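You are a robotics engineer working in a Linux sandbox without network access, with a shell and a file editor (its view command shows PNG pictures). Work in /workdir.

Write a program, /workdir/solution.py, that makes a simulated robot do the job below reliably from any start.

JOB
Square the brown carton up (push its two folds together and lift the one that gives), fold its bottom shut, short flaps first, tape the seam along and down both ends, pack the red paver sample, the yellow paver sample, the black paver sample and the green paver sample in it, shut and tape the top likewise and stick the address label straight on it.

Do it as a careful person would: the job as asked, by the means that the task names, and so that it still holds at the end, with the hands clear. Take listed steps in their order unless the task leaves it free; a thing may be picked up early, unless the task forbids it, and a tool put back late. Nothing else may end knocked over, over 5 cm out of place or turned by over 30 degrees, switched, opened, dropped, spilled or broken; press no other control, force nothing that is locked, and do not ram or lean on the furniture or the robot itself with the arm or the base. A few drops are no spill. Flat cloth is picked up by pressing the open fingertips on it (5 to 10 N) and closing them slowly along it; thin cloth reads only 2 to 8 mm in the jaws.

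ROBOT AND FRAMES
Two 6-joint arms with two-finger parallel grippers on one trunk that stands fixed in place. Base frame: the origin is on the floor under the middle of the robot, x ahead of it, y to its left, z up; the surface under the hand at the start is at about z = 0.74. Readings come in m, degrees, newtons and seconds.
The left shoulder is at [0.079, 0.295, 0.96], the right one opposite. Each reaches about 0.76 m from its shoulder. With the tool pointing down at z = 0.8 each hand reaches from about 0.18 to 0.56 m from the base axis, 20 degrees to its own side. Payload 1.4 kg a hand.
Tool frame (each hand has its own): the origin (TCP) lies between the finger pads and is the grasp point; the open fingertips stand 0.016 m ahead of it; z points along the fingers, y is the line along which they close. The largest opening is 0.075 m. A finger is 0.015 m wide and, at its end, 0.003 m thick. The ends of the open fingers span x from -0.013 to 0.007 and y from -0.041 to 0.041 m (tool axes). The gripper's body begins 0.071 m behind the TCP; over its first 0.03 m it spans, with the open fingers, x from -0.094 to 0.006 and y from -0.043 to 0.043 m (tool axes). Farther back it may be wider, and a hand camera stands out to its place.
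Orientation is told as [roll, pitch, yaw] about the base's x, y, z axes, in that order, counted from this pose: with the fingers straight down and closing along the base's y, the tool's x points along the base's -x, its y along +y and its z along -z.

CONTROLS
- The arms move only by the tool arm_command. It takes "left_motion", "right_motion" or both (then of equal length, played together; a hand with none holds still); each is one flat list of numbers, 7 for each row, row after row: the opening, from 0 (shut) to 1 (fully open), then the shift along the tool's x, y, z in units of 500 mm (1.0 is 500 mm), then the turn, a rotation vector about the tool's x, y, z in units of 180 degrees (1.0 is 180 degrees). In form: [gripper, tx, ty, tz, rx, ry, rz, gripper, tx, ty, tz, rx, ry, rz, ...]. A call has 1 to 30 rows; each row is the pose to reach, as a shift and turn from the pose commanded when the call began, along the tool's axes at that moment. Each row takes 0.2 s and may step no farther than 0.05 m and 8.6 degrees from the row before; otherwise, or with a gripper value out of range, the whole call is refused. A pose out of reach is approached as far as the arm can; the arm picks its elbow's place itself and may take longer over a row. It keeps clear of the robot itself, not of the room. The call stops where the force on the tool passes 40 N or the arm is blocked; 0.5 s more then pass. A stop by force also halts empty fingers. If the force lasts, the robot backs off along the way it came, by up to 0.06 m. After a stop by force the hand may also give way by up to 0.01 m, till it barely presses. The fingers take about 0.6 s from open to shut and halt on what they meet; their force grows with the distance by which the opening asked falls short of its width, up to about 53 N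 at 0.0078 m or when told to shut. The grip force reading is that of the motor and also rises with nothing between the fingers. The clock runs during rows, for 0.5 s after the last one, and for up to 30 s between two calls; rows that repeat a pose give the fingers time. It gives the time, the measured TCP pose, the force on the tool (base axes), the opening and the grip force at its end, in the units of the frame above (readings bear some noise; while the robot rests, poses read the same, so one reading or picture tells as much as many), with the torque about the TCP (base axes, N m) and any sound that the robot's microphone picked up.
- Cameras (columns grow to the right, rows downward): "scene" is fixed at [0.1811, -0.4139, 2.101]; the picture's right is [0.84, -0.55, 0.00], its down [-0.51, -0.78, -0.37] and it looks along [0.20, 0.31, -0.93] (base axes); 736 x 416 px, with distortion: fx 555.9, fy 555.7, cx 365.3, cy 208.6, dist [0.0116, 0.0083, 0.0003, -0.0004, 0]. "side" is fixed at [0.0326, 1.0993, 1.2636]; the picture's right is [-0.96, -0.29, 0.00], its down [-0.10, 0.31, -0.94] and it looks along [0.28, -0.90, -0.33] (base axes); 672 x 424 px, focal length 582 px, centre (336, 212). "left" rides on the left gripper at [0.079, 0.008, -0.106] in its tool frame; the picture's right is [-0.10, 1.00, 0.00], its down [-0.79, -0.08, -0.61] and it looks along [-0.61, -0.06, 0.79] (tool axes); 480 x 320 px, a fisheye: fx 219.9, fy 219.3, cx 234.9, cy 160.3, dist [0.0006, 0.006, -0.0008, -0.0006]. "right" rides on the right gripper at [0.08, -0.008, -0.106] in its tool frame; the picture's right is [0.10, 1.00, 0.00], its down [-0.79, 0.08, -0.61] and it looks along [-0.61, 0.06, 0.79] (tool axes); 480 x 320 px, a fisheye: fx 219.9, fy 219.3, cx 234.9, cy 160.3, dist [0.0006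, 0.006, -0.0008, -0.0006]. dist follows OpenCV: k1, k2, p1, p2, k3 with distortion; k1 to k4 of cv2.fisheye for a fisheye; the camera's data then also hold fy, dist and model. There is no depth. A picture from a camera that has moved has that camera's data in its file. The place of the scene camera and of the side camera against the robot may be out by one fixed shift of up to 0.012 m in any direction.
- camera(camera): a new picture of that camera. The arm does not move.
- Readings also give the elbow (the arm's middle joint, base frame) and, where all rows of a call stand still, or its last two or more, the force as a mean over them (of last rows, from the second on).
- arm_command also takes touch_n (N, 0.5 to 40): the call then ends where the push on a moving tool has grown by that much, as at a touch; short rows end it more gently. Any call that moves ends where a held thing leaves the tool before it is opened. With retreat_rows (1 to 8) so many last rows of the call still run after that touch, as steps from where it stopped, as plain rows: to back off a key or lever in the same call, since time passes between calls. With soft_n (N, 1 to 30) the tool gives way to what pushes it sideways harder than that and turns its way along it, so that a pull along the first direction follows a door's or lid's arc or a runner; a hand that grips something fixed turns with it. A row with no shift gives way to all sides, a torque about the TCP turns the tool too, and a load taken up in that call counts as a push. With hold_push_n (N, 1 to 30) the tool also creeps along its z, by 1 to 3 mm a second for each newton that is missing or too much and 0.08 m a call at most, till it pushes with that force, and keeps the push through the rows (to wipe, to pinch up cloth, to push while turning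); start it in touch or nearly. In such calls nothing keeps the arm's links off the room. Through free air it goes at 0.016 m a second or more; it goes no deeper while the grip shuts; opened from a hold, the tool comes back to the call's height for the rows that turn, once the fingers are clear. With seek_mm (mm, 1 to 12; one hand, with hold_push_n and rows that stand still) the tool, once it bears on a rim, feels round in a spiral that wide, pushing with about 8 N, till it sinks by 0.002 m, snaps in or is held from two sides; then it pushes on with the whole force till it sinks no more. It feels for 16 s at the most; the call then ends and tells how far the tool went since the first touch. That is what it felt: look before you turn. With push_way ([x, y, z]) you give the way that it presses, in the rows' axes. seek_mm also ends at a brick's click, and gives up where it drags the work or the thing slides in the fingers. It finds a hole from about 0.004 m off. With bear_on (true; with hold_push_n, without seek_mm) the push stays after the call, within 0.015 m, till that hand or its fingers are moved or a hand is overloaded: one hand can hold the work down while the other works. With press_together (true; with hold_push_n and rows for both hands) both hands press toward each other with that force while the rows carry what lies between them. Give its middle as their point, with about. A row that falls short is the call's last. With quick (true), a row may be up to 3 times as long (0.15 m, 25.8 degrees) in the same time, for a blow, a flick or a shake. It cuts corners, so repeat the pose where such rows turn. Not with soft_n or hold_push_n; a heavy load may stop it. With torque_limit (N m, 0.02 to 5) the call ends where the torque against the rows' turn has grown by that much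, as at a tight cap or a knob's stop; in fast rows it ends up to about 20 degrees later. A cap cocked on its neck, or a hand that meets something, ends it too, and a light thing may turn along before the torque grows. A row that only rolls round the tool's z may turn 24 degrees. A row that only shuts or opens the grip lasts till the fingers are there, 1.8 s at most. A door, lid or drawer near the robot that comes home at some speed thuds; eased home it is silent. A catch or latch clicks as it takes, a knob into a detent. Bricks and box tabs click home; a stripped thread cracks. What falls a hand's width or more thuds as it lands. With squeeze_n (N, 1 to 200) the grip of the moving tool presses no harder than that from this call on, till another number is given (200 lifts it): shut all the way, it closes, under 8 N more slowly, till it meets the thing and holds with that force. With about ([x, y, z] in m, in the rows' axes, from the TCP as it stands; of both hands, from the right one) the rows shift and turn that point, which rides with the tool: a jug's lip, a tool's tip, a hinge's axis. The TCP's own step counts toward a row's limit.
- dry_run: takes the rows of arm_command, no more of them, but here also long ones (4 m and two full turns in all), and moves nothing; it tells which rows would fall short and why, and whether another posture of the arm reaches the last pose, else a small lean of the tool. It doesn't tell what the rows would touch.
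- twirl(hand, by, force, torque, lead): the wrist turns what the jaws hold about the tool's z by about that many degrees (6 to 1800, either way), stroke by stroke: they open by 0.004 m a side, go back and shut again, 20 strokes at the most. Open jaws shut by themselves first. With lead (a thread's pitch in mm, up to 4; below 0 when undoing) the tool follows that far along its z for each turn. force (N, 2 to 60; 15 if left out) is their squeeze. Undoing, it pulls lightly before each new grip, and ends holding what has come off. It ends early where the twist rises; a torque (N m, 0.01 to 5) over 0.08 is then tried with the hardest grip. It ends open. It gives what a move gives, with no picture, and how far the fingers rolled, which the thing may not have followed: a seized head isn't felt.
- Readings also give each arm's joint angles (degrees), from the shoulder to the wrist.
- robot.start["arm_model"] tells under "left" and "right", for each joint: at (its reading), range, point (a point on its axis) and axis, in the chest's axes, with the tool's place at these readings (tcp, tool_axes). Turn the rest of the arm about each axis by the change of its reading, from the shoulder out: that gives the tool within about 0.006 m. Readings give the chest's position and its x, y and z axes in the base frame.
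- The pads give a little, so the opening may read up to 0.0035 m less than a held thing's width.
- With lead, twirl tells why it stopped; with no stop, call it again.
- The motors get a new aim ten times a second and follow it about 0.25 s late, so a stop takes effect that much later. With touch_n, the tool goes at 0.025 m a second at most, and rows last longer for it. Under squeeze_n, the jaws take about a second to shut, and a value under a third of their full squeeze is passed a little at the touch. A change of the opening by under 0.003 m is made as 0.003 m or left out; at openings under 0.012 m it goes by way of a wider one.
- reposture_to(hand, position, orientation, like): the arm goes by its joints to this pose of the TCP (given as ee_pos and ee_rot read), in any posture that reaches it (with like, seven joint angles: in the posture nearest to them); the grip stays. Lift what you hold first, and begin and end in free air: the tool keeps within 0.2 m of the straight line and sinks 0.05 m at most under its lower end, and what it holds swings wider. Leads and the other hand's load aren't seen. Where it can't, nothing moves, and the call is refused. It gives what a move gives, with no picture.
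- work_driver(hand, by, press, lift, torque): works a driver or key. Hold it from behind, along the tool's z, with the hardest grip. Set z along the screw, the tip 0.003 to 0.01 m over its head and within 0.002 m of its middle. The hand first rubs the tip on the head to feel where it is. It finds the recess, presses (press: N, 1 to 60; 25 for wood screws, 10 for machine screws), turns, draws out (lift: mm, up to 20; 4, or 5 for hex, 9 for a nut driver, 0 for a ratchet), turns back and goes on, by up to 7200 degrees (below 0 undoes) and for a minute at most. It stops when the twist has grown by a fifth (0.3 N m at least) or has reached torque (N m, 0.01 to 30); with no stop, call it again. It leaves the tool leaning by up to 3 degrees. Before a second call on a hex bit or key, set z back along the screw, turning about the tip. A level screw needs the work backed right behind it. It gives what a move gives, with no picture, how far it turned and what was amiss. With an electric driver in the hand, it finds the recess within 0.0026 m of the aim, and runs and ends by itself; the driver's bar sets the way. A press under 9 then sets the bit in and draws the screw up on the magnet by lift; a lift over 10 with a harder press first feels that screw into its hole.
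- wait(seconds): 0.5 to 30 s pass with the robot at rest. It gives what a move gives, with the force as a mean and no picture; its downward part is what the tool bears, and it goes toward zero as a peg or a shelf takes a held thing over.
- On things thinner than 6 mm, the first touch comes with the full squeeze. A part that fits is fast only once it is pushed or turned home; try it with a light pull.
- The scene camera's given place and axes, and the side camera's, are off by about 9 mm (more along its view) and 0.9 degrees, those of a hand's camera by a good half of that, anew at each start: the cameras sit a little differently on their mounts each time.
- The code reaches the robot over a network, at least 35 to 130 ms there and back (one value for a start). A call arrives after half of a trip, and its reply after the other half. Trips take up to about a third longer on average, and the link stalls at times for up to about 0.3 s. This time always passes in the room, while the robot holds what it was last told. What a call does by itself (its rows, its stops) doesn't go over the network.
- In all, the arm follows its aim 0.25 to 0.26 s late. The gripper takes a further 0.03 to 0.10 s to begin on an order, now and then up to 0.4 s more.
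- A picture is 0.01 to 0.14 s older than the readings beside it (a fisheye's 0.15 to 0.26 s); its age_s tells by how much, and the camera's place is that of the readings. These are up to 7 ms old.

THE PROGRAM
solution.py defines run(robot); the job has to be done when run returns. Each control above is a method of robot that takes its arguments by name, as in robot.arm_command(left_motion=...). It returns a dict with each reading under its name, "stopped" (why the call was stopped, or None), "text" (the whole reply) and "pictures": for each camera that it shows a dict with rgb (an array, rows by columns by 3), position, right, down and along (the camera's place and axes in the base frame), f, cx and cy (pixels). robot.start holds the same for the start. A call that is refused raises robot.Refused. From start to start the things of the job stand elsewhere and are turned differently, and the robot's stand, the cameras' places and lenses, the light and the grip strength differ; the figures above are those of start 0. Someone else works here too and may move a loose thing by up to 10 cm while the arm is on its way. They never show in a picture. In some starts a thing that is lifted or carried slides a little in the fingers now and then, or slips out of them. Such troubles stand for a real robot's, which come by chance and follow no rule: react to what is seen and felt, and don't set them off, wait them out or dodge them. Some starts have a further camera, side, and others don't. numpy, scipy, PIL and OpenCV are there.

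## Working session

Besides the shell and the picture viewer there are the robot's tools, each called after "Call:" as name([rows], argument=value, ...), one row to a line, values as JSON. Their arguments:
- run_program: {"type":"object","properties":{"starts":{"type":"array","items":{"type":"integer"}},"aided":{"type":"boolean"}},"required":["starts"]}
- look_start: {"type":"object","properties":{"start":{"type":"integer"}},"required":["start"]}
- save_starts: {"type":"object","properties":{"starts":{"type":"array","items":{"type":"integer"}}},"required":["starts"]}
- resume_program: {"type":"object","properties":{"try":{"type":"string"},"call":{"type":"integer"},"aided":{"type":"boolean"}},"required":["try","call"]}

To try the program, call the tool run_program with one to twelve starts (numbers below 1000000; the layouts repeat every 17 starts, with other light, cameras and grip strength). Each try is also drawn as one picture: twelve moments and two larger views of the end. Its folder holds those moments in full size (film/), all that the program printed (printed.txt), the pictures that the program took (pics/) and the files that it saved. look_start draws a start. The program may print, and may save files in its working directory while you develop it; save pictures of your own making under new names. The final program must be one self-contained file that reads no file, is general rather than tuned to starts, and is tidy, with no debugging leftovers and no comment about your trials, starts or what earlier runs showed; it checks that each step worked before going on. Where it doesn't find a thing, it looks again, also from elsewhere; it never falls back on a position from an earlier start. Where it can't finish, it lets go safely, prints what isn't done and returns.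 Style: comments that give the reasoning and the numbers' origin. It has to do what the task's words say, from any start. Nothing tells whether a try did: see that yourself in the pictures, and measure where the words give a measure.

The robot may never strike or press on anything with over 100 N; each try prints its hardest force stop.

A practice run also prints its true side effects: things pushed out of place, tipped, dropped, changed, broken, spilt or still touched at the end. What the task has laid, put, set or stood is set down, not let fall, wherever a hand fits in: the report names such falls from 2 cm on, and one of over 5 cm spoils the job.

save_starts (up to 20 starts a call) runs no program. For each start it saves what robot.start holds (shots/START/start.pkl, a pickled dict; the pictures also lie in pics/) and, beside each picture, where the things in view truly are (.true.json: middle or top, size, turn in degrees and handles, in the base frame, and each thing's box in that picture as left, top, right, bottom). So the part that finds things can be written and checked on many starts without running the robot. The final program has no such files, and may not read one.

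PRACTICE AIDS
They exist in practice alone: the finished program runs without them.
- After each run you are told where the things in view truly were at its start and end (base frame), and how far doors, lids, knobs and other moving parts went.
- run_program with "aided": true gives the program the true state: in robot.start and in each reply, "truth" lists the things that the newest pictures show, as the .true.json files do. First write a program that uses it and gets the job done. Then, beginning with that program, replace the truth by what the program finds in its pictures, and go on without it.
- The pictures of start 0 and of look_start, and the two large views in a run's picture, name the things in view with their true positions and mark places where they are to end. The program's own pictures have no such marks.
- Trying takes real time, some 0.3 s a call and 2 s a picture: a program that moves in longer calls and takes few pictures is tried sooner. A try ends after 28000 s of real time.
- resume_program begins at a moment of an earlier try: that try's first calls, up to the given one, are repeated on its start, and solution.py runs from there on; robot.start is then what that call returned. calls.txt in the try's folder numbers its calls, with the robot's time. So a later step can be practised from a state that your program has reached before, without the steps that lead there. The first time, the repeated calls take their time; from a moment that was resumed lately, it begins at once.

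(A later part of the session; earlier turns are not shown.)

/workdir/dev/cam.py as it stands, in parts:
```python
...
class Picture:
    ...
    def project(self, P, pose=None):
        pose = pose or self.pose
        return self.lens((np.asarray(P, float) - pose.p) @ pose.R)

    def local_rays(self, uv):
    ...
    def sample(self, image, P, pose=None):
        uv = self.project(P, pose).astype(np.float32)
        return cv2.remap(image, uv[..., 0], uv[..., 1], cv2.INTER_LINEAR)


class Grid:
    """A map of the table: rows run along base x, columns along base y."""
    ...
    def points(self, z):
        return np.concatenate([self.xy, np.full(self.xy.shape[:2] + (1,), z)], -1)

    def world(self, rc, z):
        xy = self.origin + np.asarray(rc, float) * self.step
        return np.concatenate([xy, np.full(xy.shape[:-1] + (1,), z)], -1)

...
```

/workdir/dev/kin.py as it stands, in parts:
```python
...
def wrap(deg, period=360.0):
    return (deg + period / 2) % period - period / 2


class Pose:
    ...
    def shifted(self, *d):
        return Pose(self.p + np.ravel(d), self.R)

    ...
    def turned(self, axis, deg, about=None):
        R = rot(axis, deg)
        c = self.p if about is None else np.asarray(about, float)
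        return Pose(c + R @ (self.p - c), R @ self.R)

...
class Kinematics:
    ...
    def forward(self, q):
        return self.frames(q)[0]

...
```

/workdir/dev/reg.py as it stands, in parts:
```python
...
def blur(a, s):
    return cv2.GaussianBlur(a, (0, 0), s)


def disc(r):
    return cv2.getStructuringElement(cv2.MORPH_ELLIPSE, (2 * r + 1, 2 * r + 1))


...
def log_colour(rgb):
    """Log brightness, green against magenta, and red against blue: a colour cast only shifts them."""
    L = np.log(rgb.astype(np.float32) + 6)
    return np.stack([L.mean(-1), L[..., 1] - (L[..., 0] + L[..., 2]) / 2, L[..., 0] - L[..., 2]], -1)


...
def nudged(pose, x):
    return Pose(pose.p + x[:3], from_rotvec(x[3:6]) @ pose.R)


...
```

View /workdir/v/a.png

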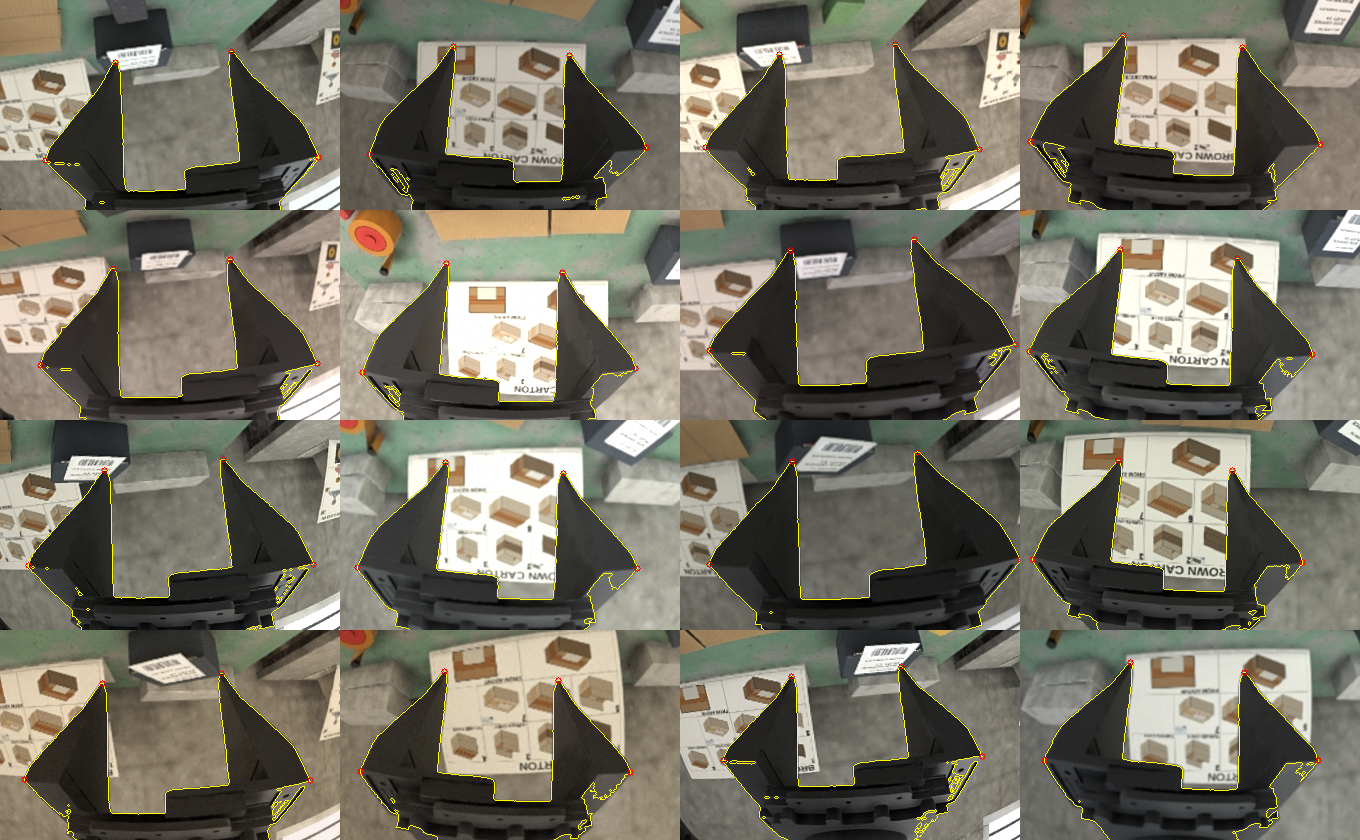

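```bash
cd /workdir/dev && cat > an_j.py <<'EOF'
import sys,pickle,time; sys.path.insert(0,'/workdir/dev')
from calib import *
np.set_printoptions(precision=2,suppress=True,linewidth=170)
D=pickle.load(open('/workdir/v/cal.pkl','rb'))
def hit(T,r):
    d=r@T.R.T; return (T.p+d*((TABLE-T.p[2])/d[:,2])[:,None])[:,:2]
def carton_seen(sc,S):
    g=Grid(0.001,(0.15,0.8),(-0.6,0.2)); C=blur(log_colour(sc.sample(sc.rgb,g.points(0.750),S)),1.0)
    t=np.median(C[C[...,1]>0.11],0); rb=C[...,2]-t[2]
    m=(rb>0.36)&(rb<1.15); m=cv2.morphologyEx(m.astype(np.uint8),cv2.MORPH_CLOSE,disc(4)); m=cv2.morphologyEx(m,cv2.MORPH_OPEN,disc(25))
    n,lab,st,cen=cv2.connectedComponentsWithStats(m); i=st[1:,4].argmax()+1
    (c,r),(w,h),a=cv2.minAreaRect(np.argwhere(lab==i)[:,::-1].astype(np.float32))
    return g.world((r,c),0.75),(w,h),a
sig=np.r_[[0.009]*3,[0.016]*3,np.tile(np.r_[[0.03]*6,[0.004]*3,[0.008]*3],2)]
G0=np.r_[0.005,0.039,0.016, -0.06,0.085,-0.07, 0.1,0.1,0.3,0.3, 0.22,0.06]
gs=np.r_[0.004,0.001,0.001,0.03,0.03,0.01,0.1,0.1,0.3,0.3,0.05,0.05]
def resid(z,G,d):
    sc,obs,marks,_=d; x=z*sig; S=nudged(sc.pose,x[:6]); out=[]
    flex=np.r_[0,G[6:10],G[9]]; play=np.r_[G[10],[G[11]]*5]
    for o in obs:
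        y=x[6+12*o['i']:18+12*o['i']]
        q=o['q']+np.degrees(y[:6])+flex*o['g']+play*np.tanh((o['q']-o['qc'])/0.3)
        out.append((hit(o['k'].forward(q)@nudged(o['M'],y[6:]),o['rays'])-hit(S,o['sr'])).ravel()/0.006)
    L=np.array([G[:3]*[1,-1,1],G[:3],G[3:6]*[1,-1,1],G[3:6]])
    for i in (0,1):
        M=nudged([o for o in obs if o['i']==i][0]['M'],x[12+12*i:18+12*i]); d_=M.inv()@L; d_/=np.linalg.norm(d_,axis=1)[:,None]
        out.append((d_-marks[i][1]).ravel()/0.004)
    return np.concatenate(out+[z])
Zs={r:np.zeros(30) for r in D}; G=G0.copy()
for it in range(5):
    H=np.diag(1/gs**2); b=-(G-G0)/gs**2; keep={}
    for r,d in D.items():
        z=Zs[r]; f=resid(z,G,d)
        Jz=np.array([(resid(z+1e-4*e,G,d)-f)/1e-4 for e in np.eye(30)]).T; Jg=np.array([(resid(z,G+1e-6*e,d)-f)/1e-6 for e in np.eye(len(G))]).T
        A=np.linalg.inv(Jz.T@Jz); B=Jz.T@Jg; H=H+Jg.T@Jg-B.T@A@B; b=b-Jg.T@f+B.T@A@Jz.T@f; keep[r]=(A,B,Jz.T@f)
    dG=np.linalg.solve(H,b); G=G+dG
    for r,(A,B,g) in keep.items(): Zs[r]=Zs[r]-A@(g+B@dG)
print('G',(G[:6]*1000),G[6:],'sd',np.sqrt(np.diag(np.linalg.inv(H)))[6:])
for r,d in D.items():
    f=resid(Zs[r],G,d); x=Zs[r]*sig; S=nudged(d[0].pose,x[:6])
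    t=[t for t in d[3] if t['name']=='brown carton inside'][0]; ex=vec(np.cos(np.radians(t['yaw'])),np.sin(np.radians(t['yaw'])),0); ey=np.cross(Z,ex)
    c=np.array(t['top'])+0.042*ey+0.075*ex; p,wh,a=carton_seen(d[0],S)
    print(r,'rms',(f[:-54].std()*6).round(2),'marks px',(f[-54:-30].std()*0.004*220).round(2),'carton err',(p-c)[:2]*1000,np.round(wh),round(wrap(-a-t['yaw'],90),1),'scene',x[:3]*1000,np.degrees(x[3:6]))
    print('    ',np.degrees(x[6:12]),x[12:15]*1000,np.degrees(x[18:24]),x[24:27]*1000)
EOF
time python3 an_j.py
```

```text
G [  3.6   40.04  15.16  -6.15  70.8  -61.46] [0.04 0.07 0.21 0.05 0.16 0.07] sd [0.01 0.03 0.06 0.09 0.01 0.01]
0 rms 1.21 marks px 2.43 carton err [-7.32 -5.03] [372. 248.] 0.3 scene [-10.15 -14.63   7.7 ] [-0.58  0.09 -0.29]
     [ 0.49 -0.62  0.75 -0.08  1.11 -2.06] [ 6.78 -8.97  0.42] [ 0.39 -1.15  1.28  0.16  1.81 -2.57] [ 1.47 -5.48 -2.64]
1 rms 1.19 marks px 2.07 carton err [-7. -2.] [248. 370.] 0.0 scene [ 4.49  3.47 -8.63] [ 0.15  0.98 -0.93]
     [ 0.39 -0.79  0.68 -0.41  1.35 -0.36] [ 3.28  5.26 -3.62] [-0.1  -0.97  0.69  0.4  -0.53 -1.12] [-3.29  4.27 -1.17]
12 rms 1.4 marks px 2.29 carton err [-19.29 -20.88] [373. 249.] -3.0 scene [ 1.69 -2.42  2.41] [-1.16  0.14 -3.91]
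     [ 3.69 -1.03  0.58 -2.46  2.59 -0.82] [ 4.28 -4.46 -2.23] [-3.24 -0.62  0.98  4.77 -0.93 -0.36] [7.18 2.51 1.67]
13 rms 1.18 marks px 2.5 carton err [-1.01  2.51] [371. 250.] -0.1 scene [-0.66  9.53 -2.35] [0.49 0.24 1.2 ]
     [-1.26 -0.42  0.47  0.36 -1.   -1.08] [-10.04  -8.15  -0.15] [ 1.18 -0.84  0.62 -1.77  0.62 -2.85] [-0.63  7.36 -3.56]
16 rms 1.28 marks px 2.25 carton err [ 35.93 -57.52] [405. 376.] -1.4 scene [-12.05  -9.14   5.25] [ 0.82  0.82 -1.63]
     [ 1.08 -0.97  0.35 -2.08  0.13 -3.39] [-1.08 -1.17 -2.16] [-1.02 -0.97  1.05  0.77  0.51 -2.08] [ 1.06  1.19 -2.59]
3 rms 1.1 marks px 2.5 carton err [-5.04 -3.68] [248. 372.] -0.6 scene [ -6.49  -6.1  -10.57] [ 0.27  0.11 -0.73]
     [ 0.44 -0.92  0.86 -1.69 -0.29 -2.73] [-11.9  -10.32   1.03] [-0.34 -0.28  0.44  0.46  0.86 -1.35] [ 2.2   8.27 -7.79]
7 rms 1.18 marks px 2.03 carton err [13.59  6.65] [247. 369.] 1.0 scene [ 7.18  5.49 15.16] [0.62 0.51 1.77]
     [-1.26 -0.58  0.16 -1.12  0.8   2.18] [0.56 1.62 0.24] [ 1.28 -1.01  0.4  -4.73 -0.49  0.32] [ 3.45  4.11 -6.81]
9 rms 1.02 marks px 2.03 carton err [ 1.08 -3.47] [371. 248.] -0.5 scene [-6.9  -1.84 -3.21] [ 0.21 -0.04 -0.95]
     [ 0.77 -0.74  0.25 -2.22  0.47 -2.91] [  3.5   -2.35 -16.3 ] [-0.38 -0.73  0.55 -1.03  0.18 -0.76] [ -3.23   1.46 -10.84]
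real	0m5.900s
user	0m5.642s
sys	0m0.260s
```

```bash
cd /workdir/dev && python3 - <<'EOF'
s=open('an_j.py').read()
s=s.replace("0.1,0.1,0.3,0.3, 0.22,0.06]","0.1,0.1,0.3,0.3, 0.22,0.06, -0.01,-0.07,-0.06]").replace("0.3,0.3,0.05,0.05]","0.3,0.3,0.05,0.05,0.03,0.03,0.01]")
s=s.replace("    L=np.array([G[:3]*[1,-1,1],G[:3],G[3:6]*[1,-1,1],G[3:6]])\n    for i in (0,1):\n","    for i in (0,1):\n        L=np.array([G[:3]*[1,-1,1],G[:3],G[12:15],G[3:6]]) if i else np.array([G[:3]*[1,-1,1],G[:3],G[3:6]*[1,-1,1],G[12:15]*[1,-1,1]])\n")
s=s.replace("print('G',(G[:6]*1000),G[6:]","print('G',(G[:6]*1000),G[12:]*1000,G[6:12]")
s+="""    k=0; rr=[]
    for o in d[1]: n=2*len(o['rays']); rr.append(np.sqrt((f[k:k+n]**2).mean())*6); k+=n
    print('     ',np.round(rr,1))
"""
open('an_j.py','w').write(s)
EOF
python3 an_j.py
```

```text
G [  3.54  40.12  15.09   3.99  63.42 -63.16] [  3.31 -62.29 -70.82] [0.05 0.05 0.27 0.09 0.16 0.07] sd [0.01 0.03 0.06 0.09 0.01 0.01 0.   0.   0.  ]
0 rms 1.16 marks px 0.29 carton err [-7.58 -5.27] [372. 248.] 0.3 scene [ -9.61 -14.76   7.25] [-0.58  0.11 -0.29]
     [ 0.51 -0.71  0.91 -0.15  1.07 -0.58] [ 6.48 -6.7  -0.17] [ 0.38 -1.2   1.43  0.1   1.8  -0.79] [ 0.74 -7.75 -3.03]
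      [0.6 1.2 0.8 1.4 1.2 1.6 0.9 1.6 0.8 0.9 1.4 1.4 0.9 1.4 0.8 1.  1.2 1.2]
1 rms 1.13 marks px 0.3 carton err [-7.5 -2. ] [249. 370.] 0.0 scene [ 5.75  3.84 -8.17] [ 0.12  1.04 -0.94]
     [ 0.44 -0.9   0.83 -0.43  1.33  1.39] [ 2.52  7.2  -3.99] [-0.15 -1.01  0.81  0.4  -0.56  0.55] [-3.15  1.65 -1.39]
      [1.3 1.8 1.1 1.  1.4 1.  0.8 0.9 1.2 0.8 1.  0.9 1.  1.  1.4 0.9 1.2 1.2]
12 rms 1.34 marks px 0.22 carton err [-20.17 -21.3 ] [372. 249.] -3.0 scene [ 3.23 -4.42  1.91] [-1.08  0.24 -3.95]
     [ 3.78 -1.11  0.73 -2.48  2.56  0.79] [ 4.04 -1.98 -2.6 ] [-3.34 -0.76  1.34  4.59 -1.    1.17] [6.61 0.25 0.92]
      [1.  1.1 1.1 1.8 1.9 1.5 0.9 0.9 1.3 0.8 2.2 1.3 1.4 0.7]
13 rms 1.16 marks px 0.26 carton err [-1.52  2.55] [371. 250.] 0.1 scene [ 0.13  7.77 -2.34] [0.55 0.27 1.23]
     [-1.25 -0.47  0.53  0.41 -1.03  0.56] [-9.16 -5.64 -0.41] [ 1.18 -0.91  0.76 -1.78  0.6  -1.29] [-0.56  4.69 -3.58]
      [0.9 1.4 1.  1.1 1.2 0.9 0.8 1.  0.8 1.  1.2 1.2 1.3 1.4 1.7 0.7 1.1 1.4]
16 rms 1.26 marks px 0.28 carton err [ 35.71 -57.65] [405. 375.] -1.4 scene [-11.6   -8.8    4.79] [ 0.8   0.84 -1.62]
     [ 1.12 -1.04  0.45 -2.07  0.1  -1.72] [-1.26  0.73 -2.46] [-1.03 -1.03  1.18  0.76  0.5  -0.4 ] [ 0.74 -1.37 -2.87]
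      [1.8 1.2 1.3 0.9 2.  1.3 0.8 1.2 1.6 1.3 0.9 1.  0.8 0.8 1.  1.2 0.9 1.6]
3 rms 1.07 marks px 0.34 carton err [-5.09 -3.31] [248. 372.] -0.5 scene [ -6.37  -6.95 -10.43] [ 0.32  0.13 -0.67]
     [ 0.42 -0.92  0.92 -1.66 -0.34 -1.16] [-10.75  -7.85   0.65] [-0.3  -0.38  0.57  0.46  0.84  0.2 ] [ 2.04  5.36 -7.63]
      [0.7 1.1 1.4 1.  0.9 1.2 0.9 1.3 0.7 1.3 1.  0.9 0.8 1.5 0.9 1.1 1.4]
7 rms 1.13 marks px 0.3 carton err [13.48  6.48] [247. 369.] 1.0 scene [ 9.47  4.92 14.79] [0.66 0.63 1.79]
     [-1.24 -0.63  0.28 -1.15  0.76  3.91] [ 0.14  3.58 -0.35] [ 1.27 -1.07  0.51 -4.72 -0.52  1.94] [ 3.1   1.59 -6.65]
      [1.2 1.2 1.4 1.  1.1 1.  1.1 0.6 1.6 0.9 1.2 1.2 1.5 0.8 1.  0.9 1. ]
9 rms 0.98 marks px 0.26 carton err [ 1.2 -4. ] [371. 248.] -0.7 scene [-6.17 -1.55 -4.42] [ 0.19 -0.   -0.97]
     [ 0.84 -0.91  0.46 -2.28  0.43 -1.27] [  2.99   0.04 -15.37] [-0.42 -0.8   0.66 -1.02  0.16  0.92] [ -3.47  -1.   -10.36]
      [1.1 1.  0.8 0.7 1.1 1.  1.2 1.1 1.1 0.9 0.9 1.  0.9 0.9 1.  1.1 0.8]
```

```bash
cd /workdir/dev && cat > an_k.py <<'EOF'
import sys,pickle,time; sys.path.insert(0,'/workdir/dev')
from calib import *
np.set_printoptions(precision=2,suppress=True,linewidth=170)
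D=pickle.load(open('/workdir/v/cal.pkl','rb'))
def hit(T,r,z=TABLE):
    d=r@T.R.T; return (T.p+d*((z-T.p[2])/d[:,2])[:,None])[:,:2]
def anchors(sc,truth):
    # silhouette centroids of things with known true places
    C=blur(log_colour(sc.rgb),0.6); t=np.median(C[C[...,1]>0.13],0); out=[]
    tc=[t_ for t_ in truth if t_['name']=='brown carton inside'][0]; ex=vec(np.cos(np.radians(tc['yaw'])),np.sin(np.radians(tc['yaw'])),0); ey=np.cross(Z,ex)
    items=[(np.r_[(np.array(tc['top'])+0.042*ey+0.075*ex)[:2],0.749],'c')]+[(np.array(t_['centre']),'p') for t_ in truth if t_['name']=='paver sample']
    g=Grid(0.001,(0.15,0.8),(-0.6,0.45))
    for P,kind in items:
        O=sc.sample(C,g.points(P[2]))-t
        m=(O[...,2]>0.36)&(O[...,2]<1.0) if kind=='c' else (O[...,2]>0.55)
        m=cv2.morphologyEx(m.astype(np.uint8),cv2.MORPH_CLOSE,disc(4 if kind=='c' else 1)); m=cv2.morphologyEx(m,cv2.MORPH_OPEN,disc(25 if kind=='c' else 6))
        n,lab,st,cen=cv2.connectedComponentsWithStats(m)
        for i in range(1,n):
            W=g.world(cen[i][::-1],P[2])
            if np.linalg.norm(W-P)<0.045 and (85000<st[i,4]<95000 if kind=='c' else 2500<st[i,4]<6000): out.append((P,sc.local_rays(sc.project(W))))
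    return out
L0=np.array([[3.54,-40.12,15.09],[3.54,40.12,15.09],[3.31,-62.29,-70.82],[3.99,63.42,-63.16]])/1000
Ls=[L0[[1,0,3,2]]*[1,-1,1],L0]
flex=vec(0,0.05,0.05,0.27,0.1,0.1); play=vec(0.16,*[0.07]*5)
for r,d in D.items():
  sc,obs,marks,truth=d; A=anchors(sc,truth)
  for base,wa in ((1e-6,0),(1e-6,1),(1,1)):
    sig=np.r_[[0.009]*3,[0.016]*3,np.tile(np.r_[[0.03]*6,[0.006]*3,[0.008]*3,[0.01*base]*3,[0.01*base]*2],2)]
    def resid(z):
        x=z*sig; S=nudged(sc.pose,x[:6]); out=[]
        for o in obs:
            y=x[6+17*o['i']:23+17*o['i']]
            q=o['q']+np.degrees(y[:6])+flex*o['g']+play*np.tanh((o['q']-o['qc'])/0.3)
            T=o['k'].forward(q).turned(X,np.degrees(y[15]),o['k'].base).turned(Y,np.degrees(y[16]),o['k'].base).shifted(y[12:15])
            out.append((hit(T@nudged(o['M'],y[6:12]),o['rays'])-hit(S,o['sr'])).ravel()/0.006)
        for i in (0,1):
            M=nudged([o for o in obs if o['i']==i][0]['M'],x[12+17*i:18+17*i]); d_=M.inv()@Ls[i]; d_/=np.linalg.norm(d_,axis=1)[:,None]
            out.append((d_-marks[i][1]).ravel()/0.002)
        return np.concatenate(out+[z]+[(hit(S,ray[None],P[2])[0]-P[:2])/0.0005*max(wa,1e-6) for P,ray in A])
    s=least_squares(resid,np.zeros(len(sig)),max_nfev=5); x=s.x*sig; n=2*len(A)
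    sd=np.sqrt(np.diag(np.linalg.inv(s.jac.T@s.jac)))*sig
    print(r,'base' if base==1 else '    ',wa,'cost',round(2*s.cost),'anch',(s.fun[-n:]*0.5/max(wa,1e-6)).round(0),'scene',(x[:3]*1000).round(0),np.degrees(x[3:6]).round(1),'sd yaw',np.degrees(sd[5]).round(2))
    if wa: print('       ',np.degrees(x[6:12]).round(1),(x[18:21]*1000).round(0),np.degrees(x[21:23]).round(1),'|',np.degrees(x[23:29]).round(1),(x[35:38]*1000).round(0),np.degrees(x[38:40]).round(1))
EOF
python3 an_k.py
```

```text
0      0 cost 103 anch [-8. -5. -7.  1. -8. -1. -7.  1. -8. -1.] scene [-10. -15.   7.] [-0.6  0.1 -0.3] sd yaw 0.09
0      1 cost 418 anch [-2. -4. -1.  1. -2. -0. -1.  1. -2. -0.] scene [-14. -12.   4.] [-0.6 -0.4 -0.3] sd yaw 0.06
        [ 0.2 -0.4  0.4 -0.3  1.  -0.7] [ 0. -0.  0.] [ 0. -0.] | [ 0.3 -0.8  0.7  0.1  1.8 -0.8] [0. 0. 0.] [-0. -0.]
0 base 1 cost 96 anch [ 0. -1. -0. -0.  0.  1. -0. -0.  0.  1.] scene [-12.  -7.  -5.] [-0.7 -0.5  0. ] sd yaw 0.08
        [ 0.  -0.1  0.6  0.   1.1 -0.5] [ 5. -3. -2.] [-0.1 -0.4] | [ 0.6 -0.7  1.2  0.3  1.8 -0.6] [ 7.  4. -5.] [-0.2 -0.8]
1      0 cost 93 anch [-7. -2. -5.  1. -5.  2. -5.  1. -5.  2.] scene [ 6.  4. -8.] [ 0.1  1.  -0.9] sd yaw 0.09
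1      1 cost 265 anch [-2. -2. -1.  0. -1.  1. -1.  0. -1.  1.] scene [  6.   3. -12.] [ 0.1  0.8 -0.9] sd yaw 0.07
        [ 0.3 -0.7  0.4 -0.5  1.3  1.6] [ 0. -0.  0.] [ 0. -0.] | [-0.2 -0.8  0.4  0.3 -0.5  0.5] [ 0. -0. -0.] [-0. -0.]
1 base 1 cost 78 anch [ 0. -1.  0.  0. -0.  0.  0.  0. -0.  0.] scene [  0.   5. -20.] [ 0.1  0.4 -0.6] sd yaw 0.09
        [-0.1 -0.3  0.7 -0.5  1.3  1.7] [ 2. -5. -1.] [ 0.2 -0.6] | [ 0.2 -0.4  0.5  0.6 -0.6  0.7] [ 6. -1. -5.] [ 0.1 -0.8]
12      0 cost 127 anch [-20. -22.  -6. -14.   2. -12.  -6. -14.   2. -12.] scene [ 3. -4.  2.] [-1.1  0.3 -4. ] sd yaw 0.12
12      1 cost 801 anch [-5. -4. -1.  1.  1.  1. -1.  1.  1.  1.] scene [-6. 30. -1.] [-2.4 -0.6 -2. ] sd yaw 0.07
        [ 1.6 -1.6  1.5 -2.8  2.5  0.9] [-0.  0.  0.] [-0.  0.] | [-1.4  2.  -3.   5.9 -0.4  0.8] [0. 0. 0.] [-0. -0.]
12 base 1 cost 98 anch [-0. -0.  0. -0. -0.  0.  0. -0. -0.  0.] scene [ 5.  0. -4.] [-1.  -0.2 -0.7] sd yaw 0.09
        [ 0.6 -0.   0.7 -2.9  2.5  0.8] [-8. -4.  2.] [-0.3 -0.6] | [-0.  -0.2  0.9  5.2 -1.1  1.3] [27. -3. -6.] [ 0.1 -0.9]
13      0 cost 96 anch [-2.  2. -3.  3. -5.  3. -3.  3. -5.  3.] scene [ 0.  8. -3.] [0.6 0.3 1.2] sd yaw 0.09
13      1 cost 152 anch [-1. -1. -0.  0. -1.  0. -0.  0. -1.  0.] scene [ 7.  4. -5.] [0.7 0.5 0.9] sd yaw 0.06
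        [-0.9 -0.1  0.   0.4 -1.1  0.4] [ 0. -0. -0.] [-0. -0.] | [ 0.8 -0.9  0.7 -1.8  0.6 -1.4] [ 0. -0.  0.] [-0. -0.]
13 base 1 cost 88 anch [-0. -1.  0.  0. -0. -0.  0.  0. -0. -0.] scene [-6.  8. -9.] [ 0.5 -0.1  0.9] sd yaw 0.09
        [-0.9 -0.5  0.4  0.7 -1.   0.7] [ 4. -2. -3.] [ 0.1 -0.3] | [ 0.8 -0.4  0.6 -1.9  0.6 -1.4] [-1.  1. -2.] [-0.1 -0.6]
16      0 cost 114 anch [ -9. -11.  -3.  -3.   3.  -2.  -3.  -3.   3.  -2.] scene [-11.  -9.   5.] [ 0.8  0.9 -1.6] sd yaw 0.1
16      1 cost 438 anch [-3. -4. -1.  0.  1.  1. -1.  0.  1.  1.] scene [-9.  3.  2.] [ 0.4  0.6 -0.7] sd yaw 0.06
        [ 0.5 -1.1  0.7 -2.   0.1 -1.3] [-0.  0.  0.] [ 0. -0.] | [-0.3 -0.5  0.4  0.9  0.5 -0.5] [ 0.  0. -0.] [-0. -0.]
16 base 1 cost 86 anch [ 0. -1.  0.  0. -0.  0.  0.  0. -0.  0.] scene [-13.  -0.  -9.] [ 0.6  0.2 -0.1] sd yaw 0.08
        [-0.5  0.3  0.1 -2.3  0.1 -1.5] [-9. -6. -1.] [-0. -1.] | [ 0.5 -0.7  1.   1.   0.5 -0.1] [ 9.  1. -6.] [-0.2 -0.8]
3      0 cost 89 anch [-4. -3. -0. -2. -2. -2. -0. -2. -2. -2.] scene [ -6.  -7. -10.] [ 0.3  0.2 -0.7] sd yaw 0.1
3      1 cost 134 anch [-2. -1.  0. -0. -1.  0.  0. -0. -1.  0.] scene [-2. -2. -9.] [ 0.1  0.3 -0.4] sd yaw 0.06
        [ 0.1 -0.9  1.  -1.7 -0.4 -1.3] [0. 0. 0.] [ 0. -0.] | [-0.1 -0.  -0.1  0.7  0.9  0. ] [ 0.  0. -0.] [-0.  0.]
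3 base 1 cost 74 anch [-0.  0.  0. -0. -0. -0.  0. -0. -0. -0.] scene [ -8.  -5. -14.] [ 0.2 -0.1 -0. ] sd yaw 0.1
        [-0.1 -0.5  0.6 -1.4 -0.3 -1.1] [-2. -0. -4.] [-0.  -0.7] | [ 0.4 -0.5  0.4  0.8  0.8  0.3] [ 5.  0. -4.] [-0.2 -0.3]
7      0 cost 107 anch [14.  6.  6.  8.  3.  7.  6.  8.  3.  7.] scene [10.  5. 15.] [0.7 0.6 1.8] sd yaw 0.1
7      1 cost 469 anch [ 5.  1.  1.  1. -0. -1.  1.  1. -0. -1.] scene [-3.  1.  6.] [0.7 0.5 1.2] sd yaw 0.06
        [-0.2 -0.6  0.5 -1.1  0.6  4.4] [-0. -0. -0.] [-0.  0.] | [ 1.  -1.1  1.  -4.4 -0.4  2.1] [-0. -0. -0.] [-0.  0.]
7 base 1 cost 109 anch [ 0. -1. -0.  1.  0. -0. -0.  1.  0. -0.] scene [-10.   2.  11.] [0.6 0.5 0.5] sd yaw 0.08
        [ 0.3 -0.3  0.1 -0.9  0.7  4.3] [-3.  1. -3.] [-0.1 -0.5] | [ 0.  -0.8  0.3 -4.6 -0.5  2.1] [-18.   1.  -5.] [-0.1 -0.7]
9      0 cost 78 anch [ 1. -5.  4.  1.  7.  0.  4.  1.  7.  0.] scene [-6. -1. -4.] [ 0.2  0.  -1. ] sd yaw 0.1
9      1 cost 155 anch [-1. -2.  1.  1.  0.  0.  1.  1.  0.  0.] scene [-12.   8.  -9.] [-0.2 -0.4 -0.5] sd yaw 0.05
        [ 0.7 -1.1  1.  -2.4  0.3 -0.9] [-0. -0.  0.] [-0.  0.] | [ 0.1 -0.7  0.6 -1.   0.2  0.8] [0. 0. 0.] [ 0. -0.]
9 base 1 cost 90 anch [-0. -1.  1.  0. -0.  0.  1.  0. -0.  0.] scene [-12.   8. -10.] [-0.2 -0.4 -0.3] sd yaw 0.07
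        [ 0.2  0.1  0.3 -2.3  0.4 -1.1] [-6. -3. -2.] [-0.2 -0.7] | [ 0.2 -0.7  0.5 -0.8  0.1  0.9] [-0.  2. -5.] [-0.2 -0.5]
```

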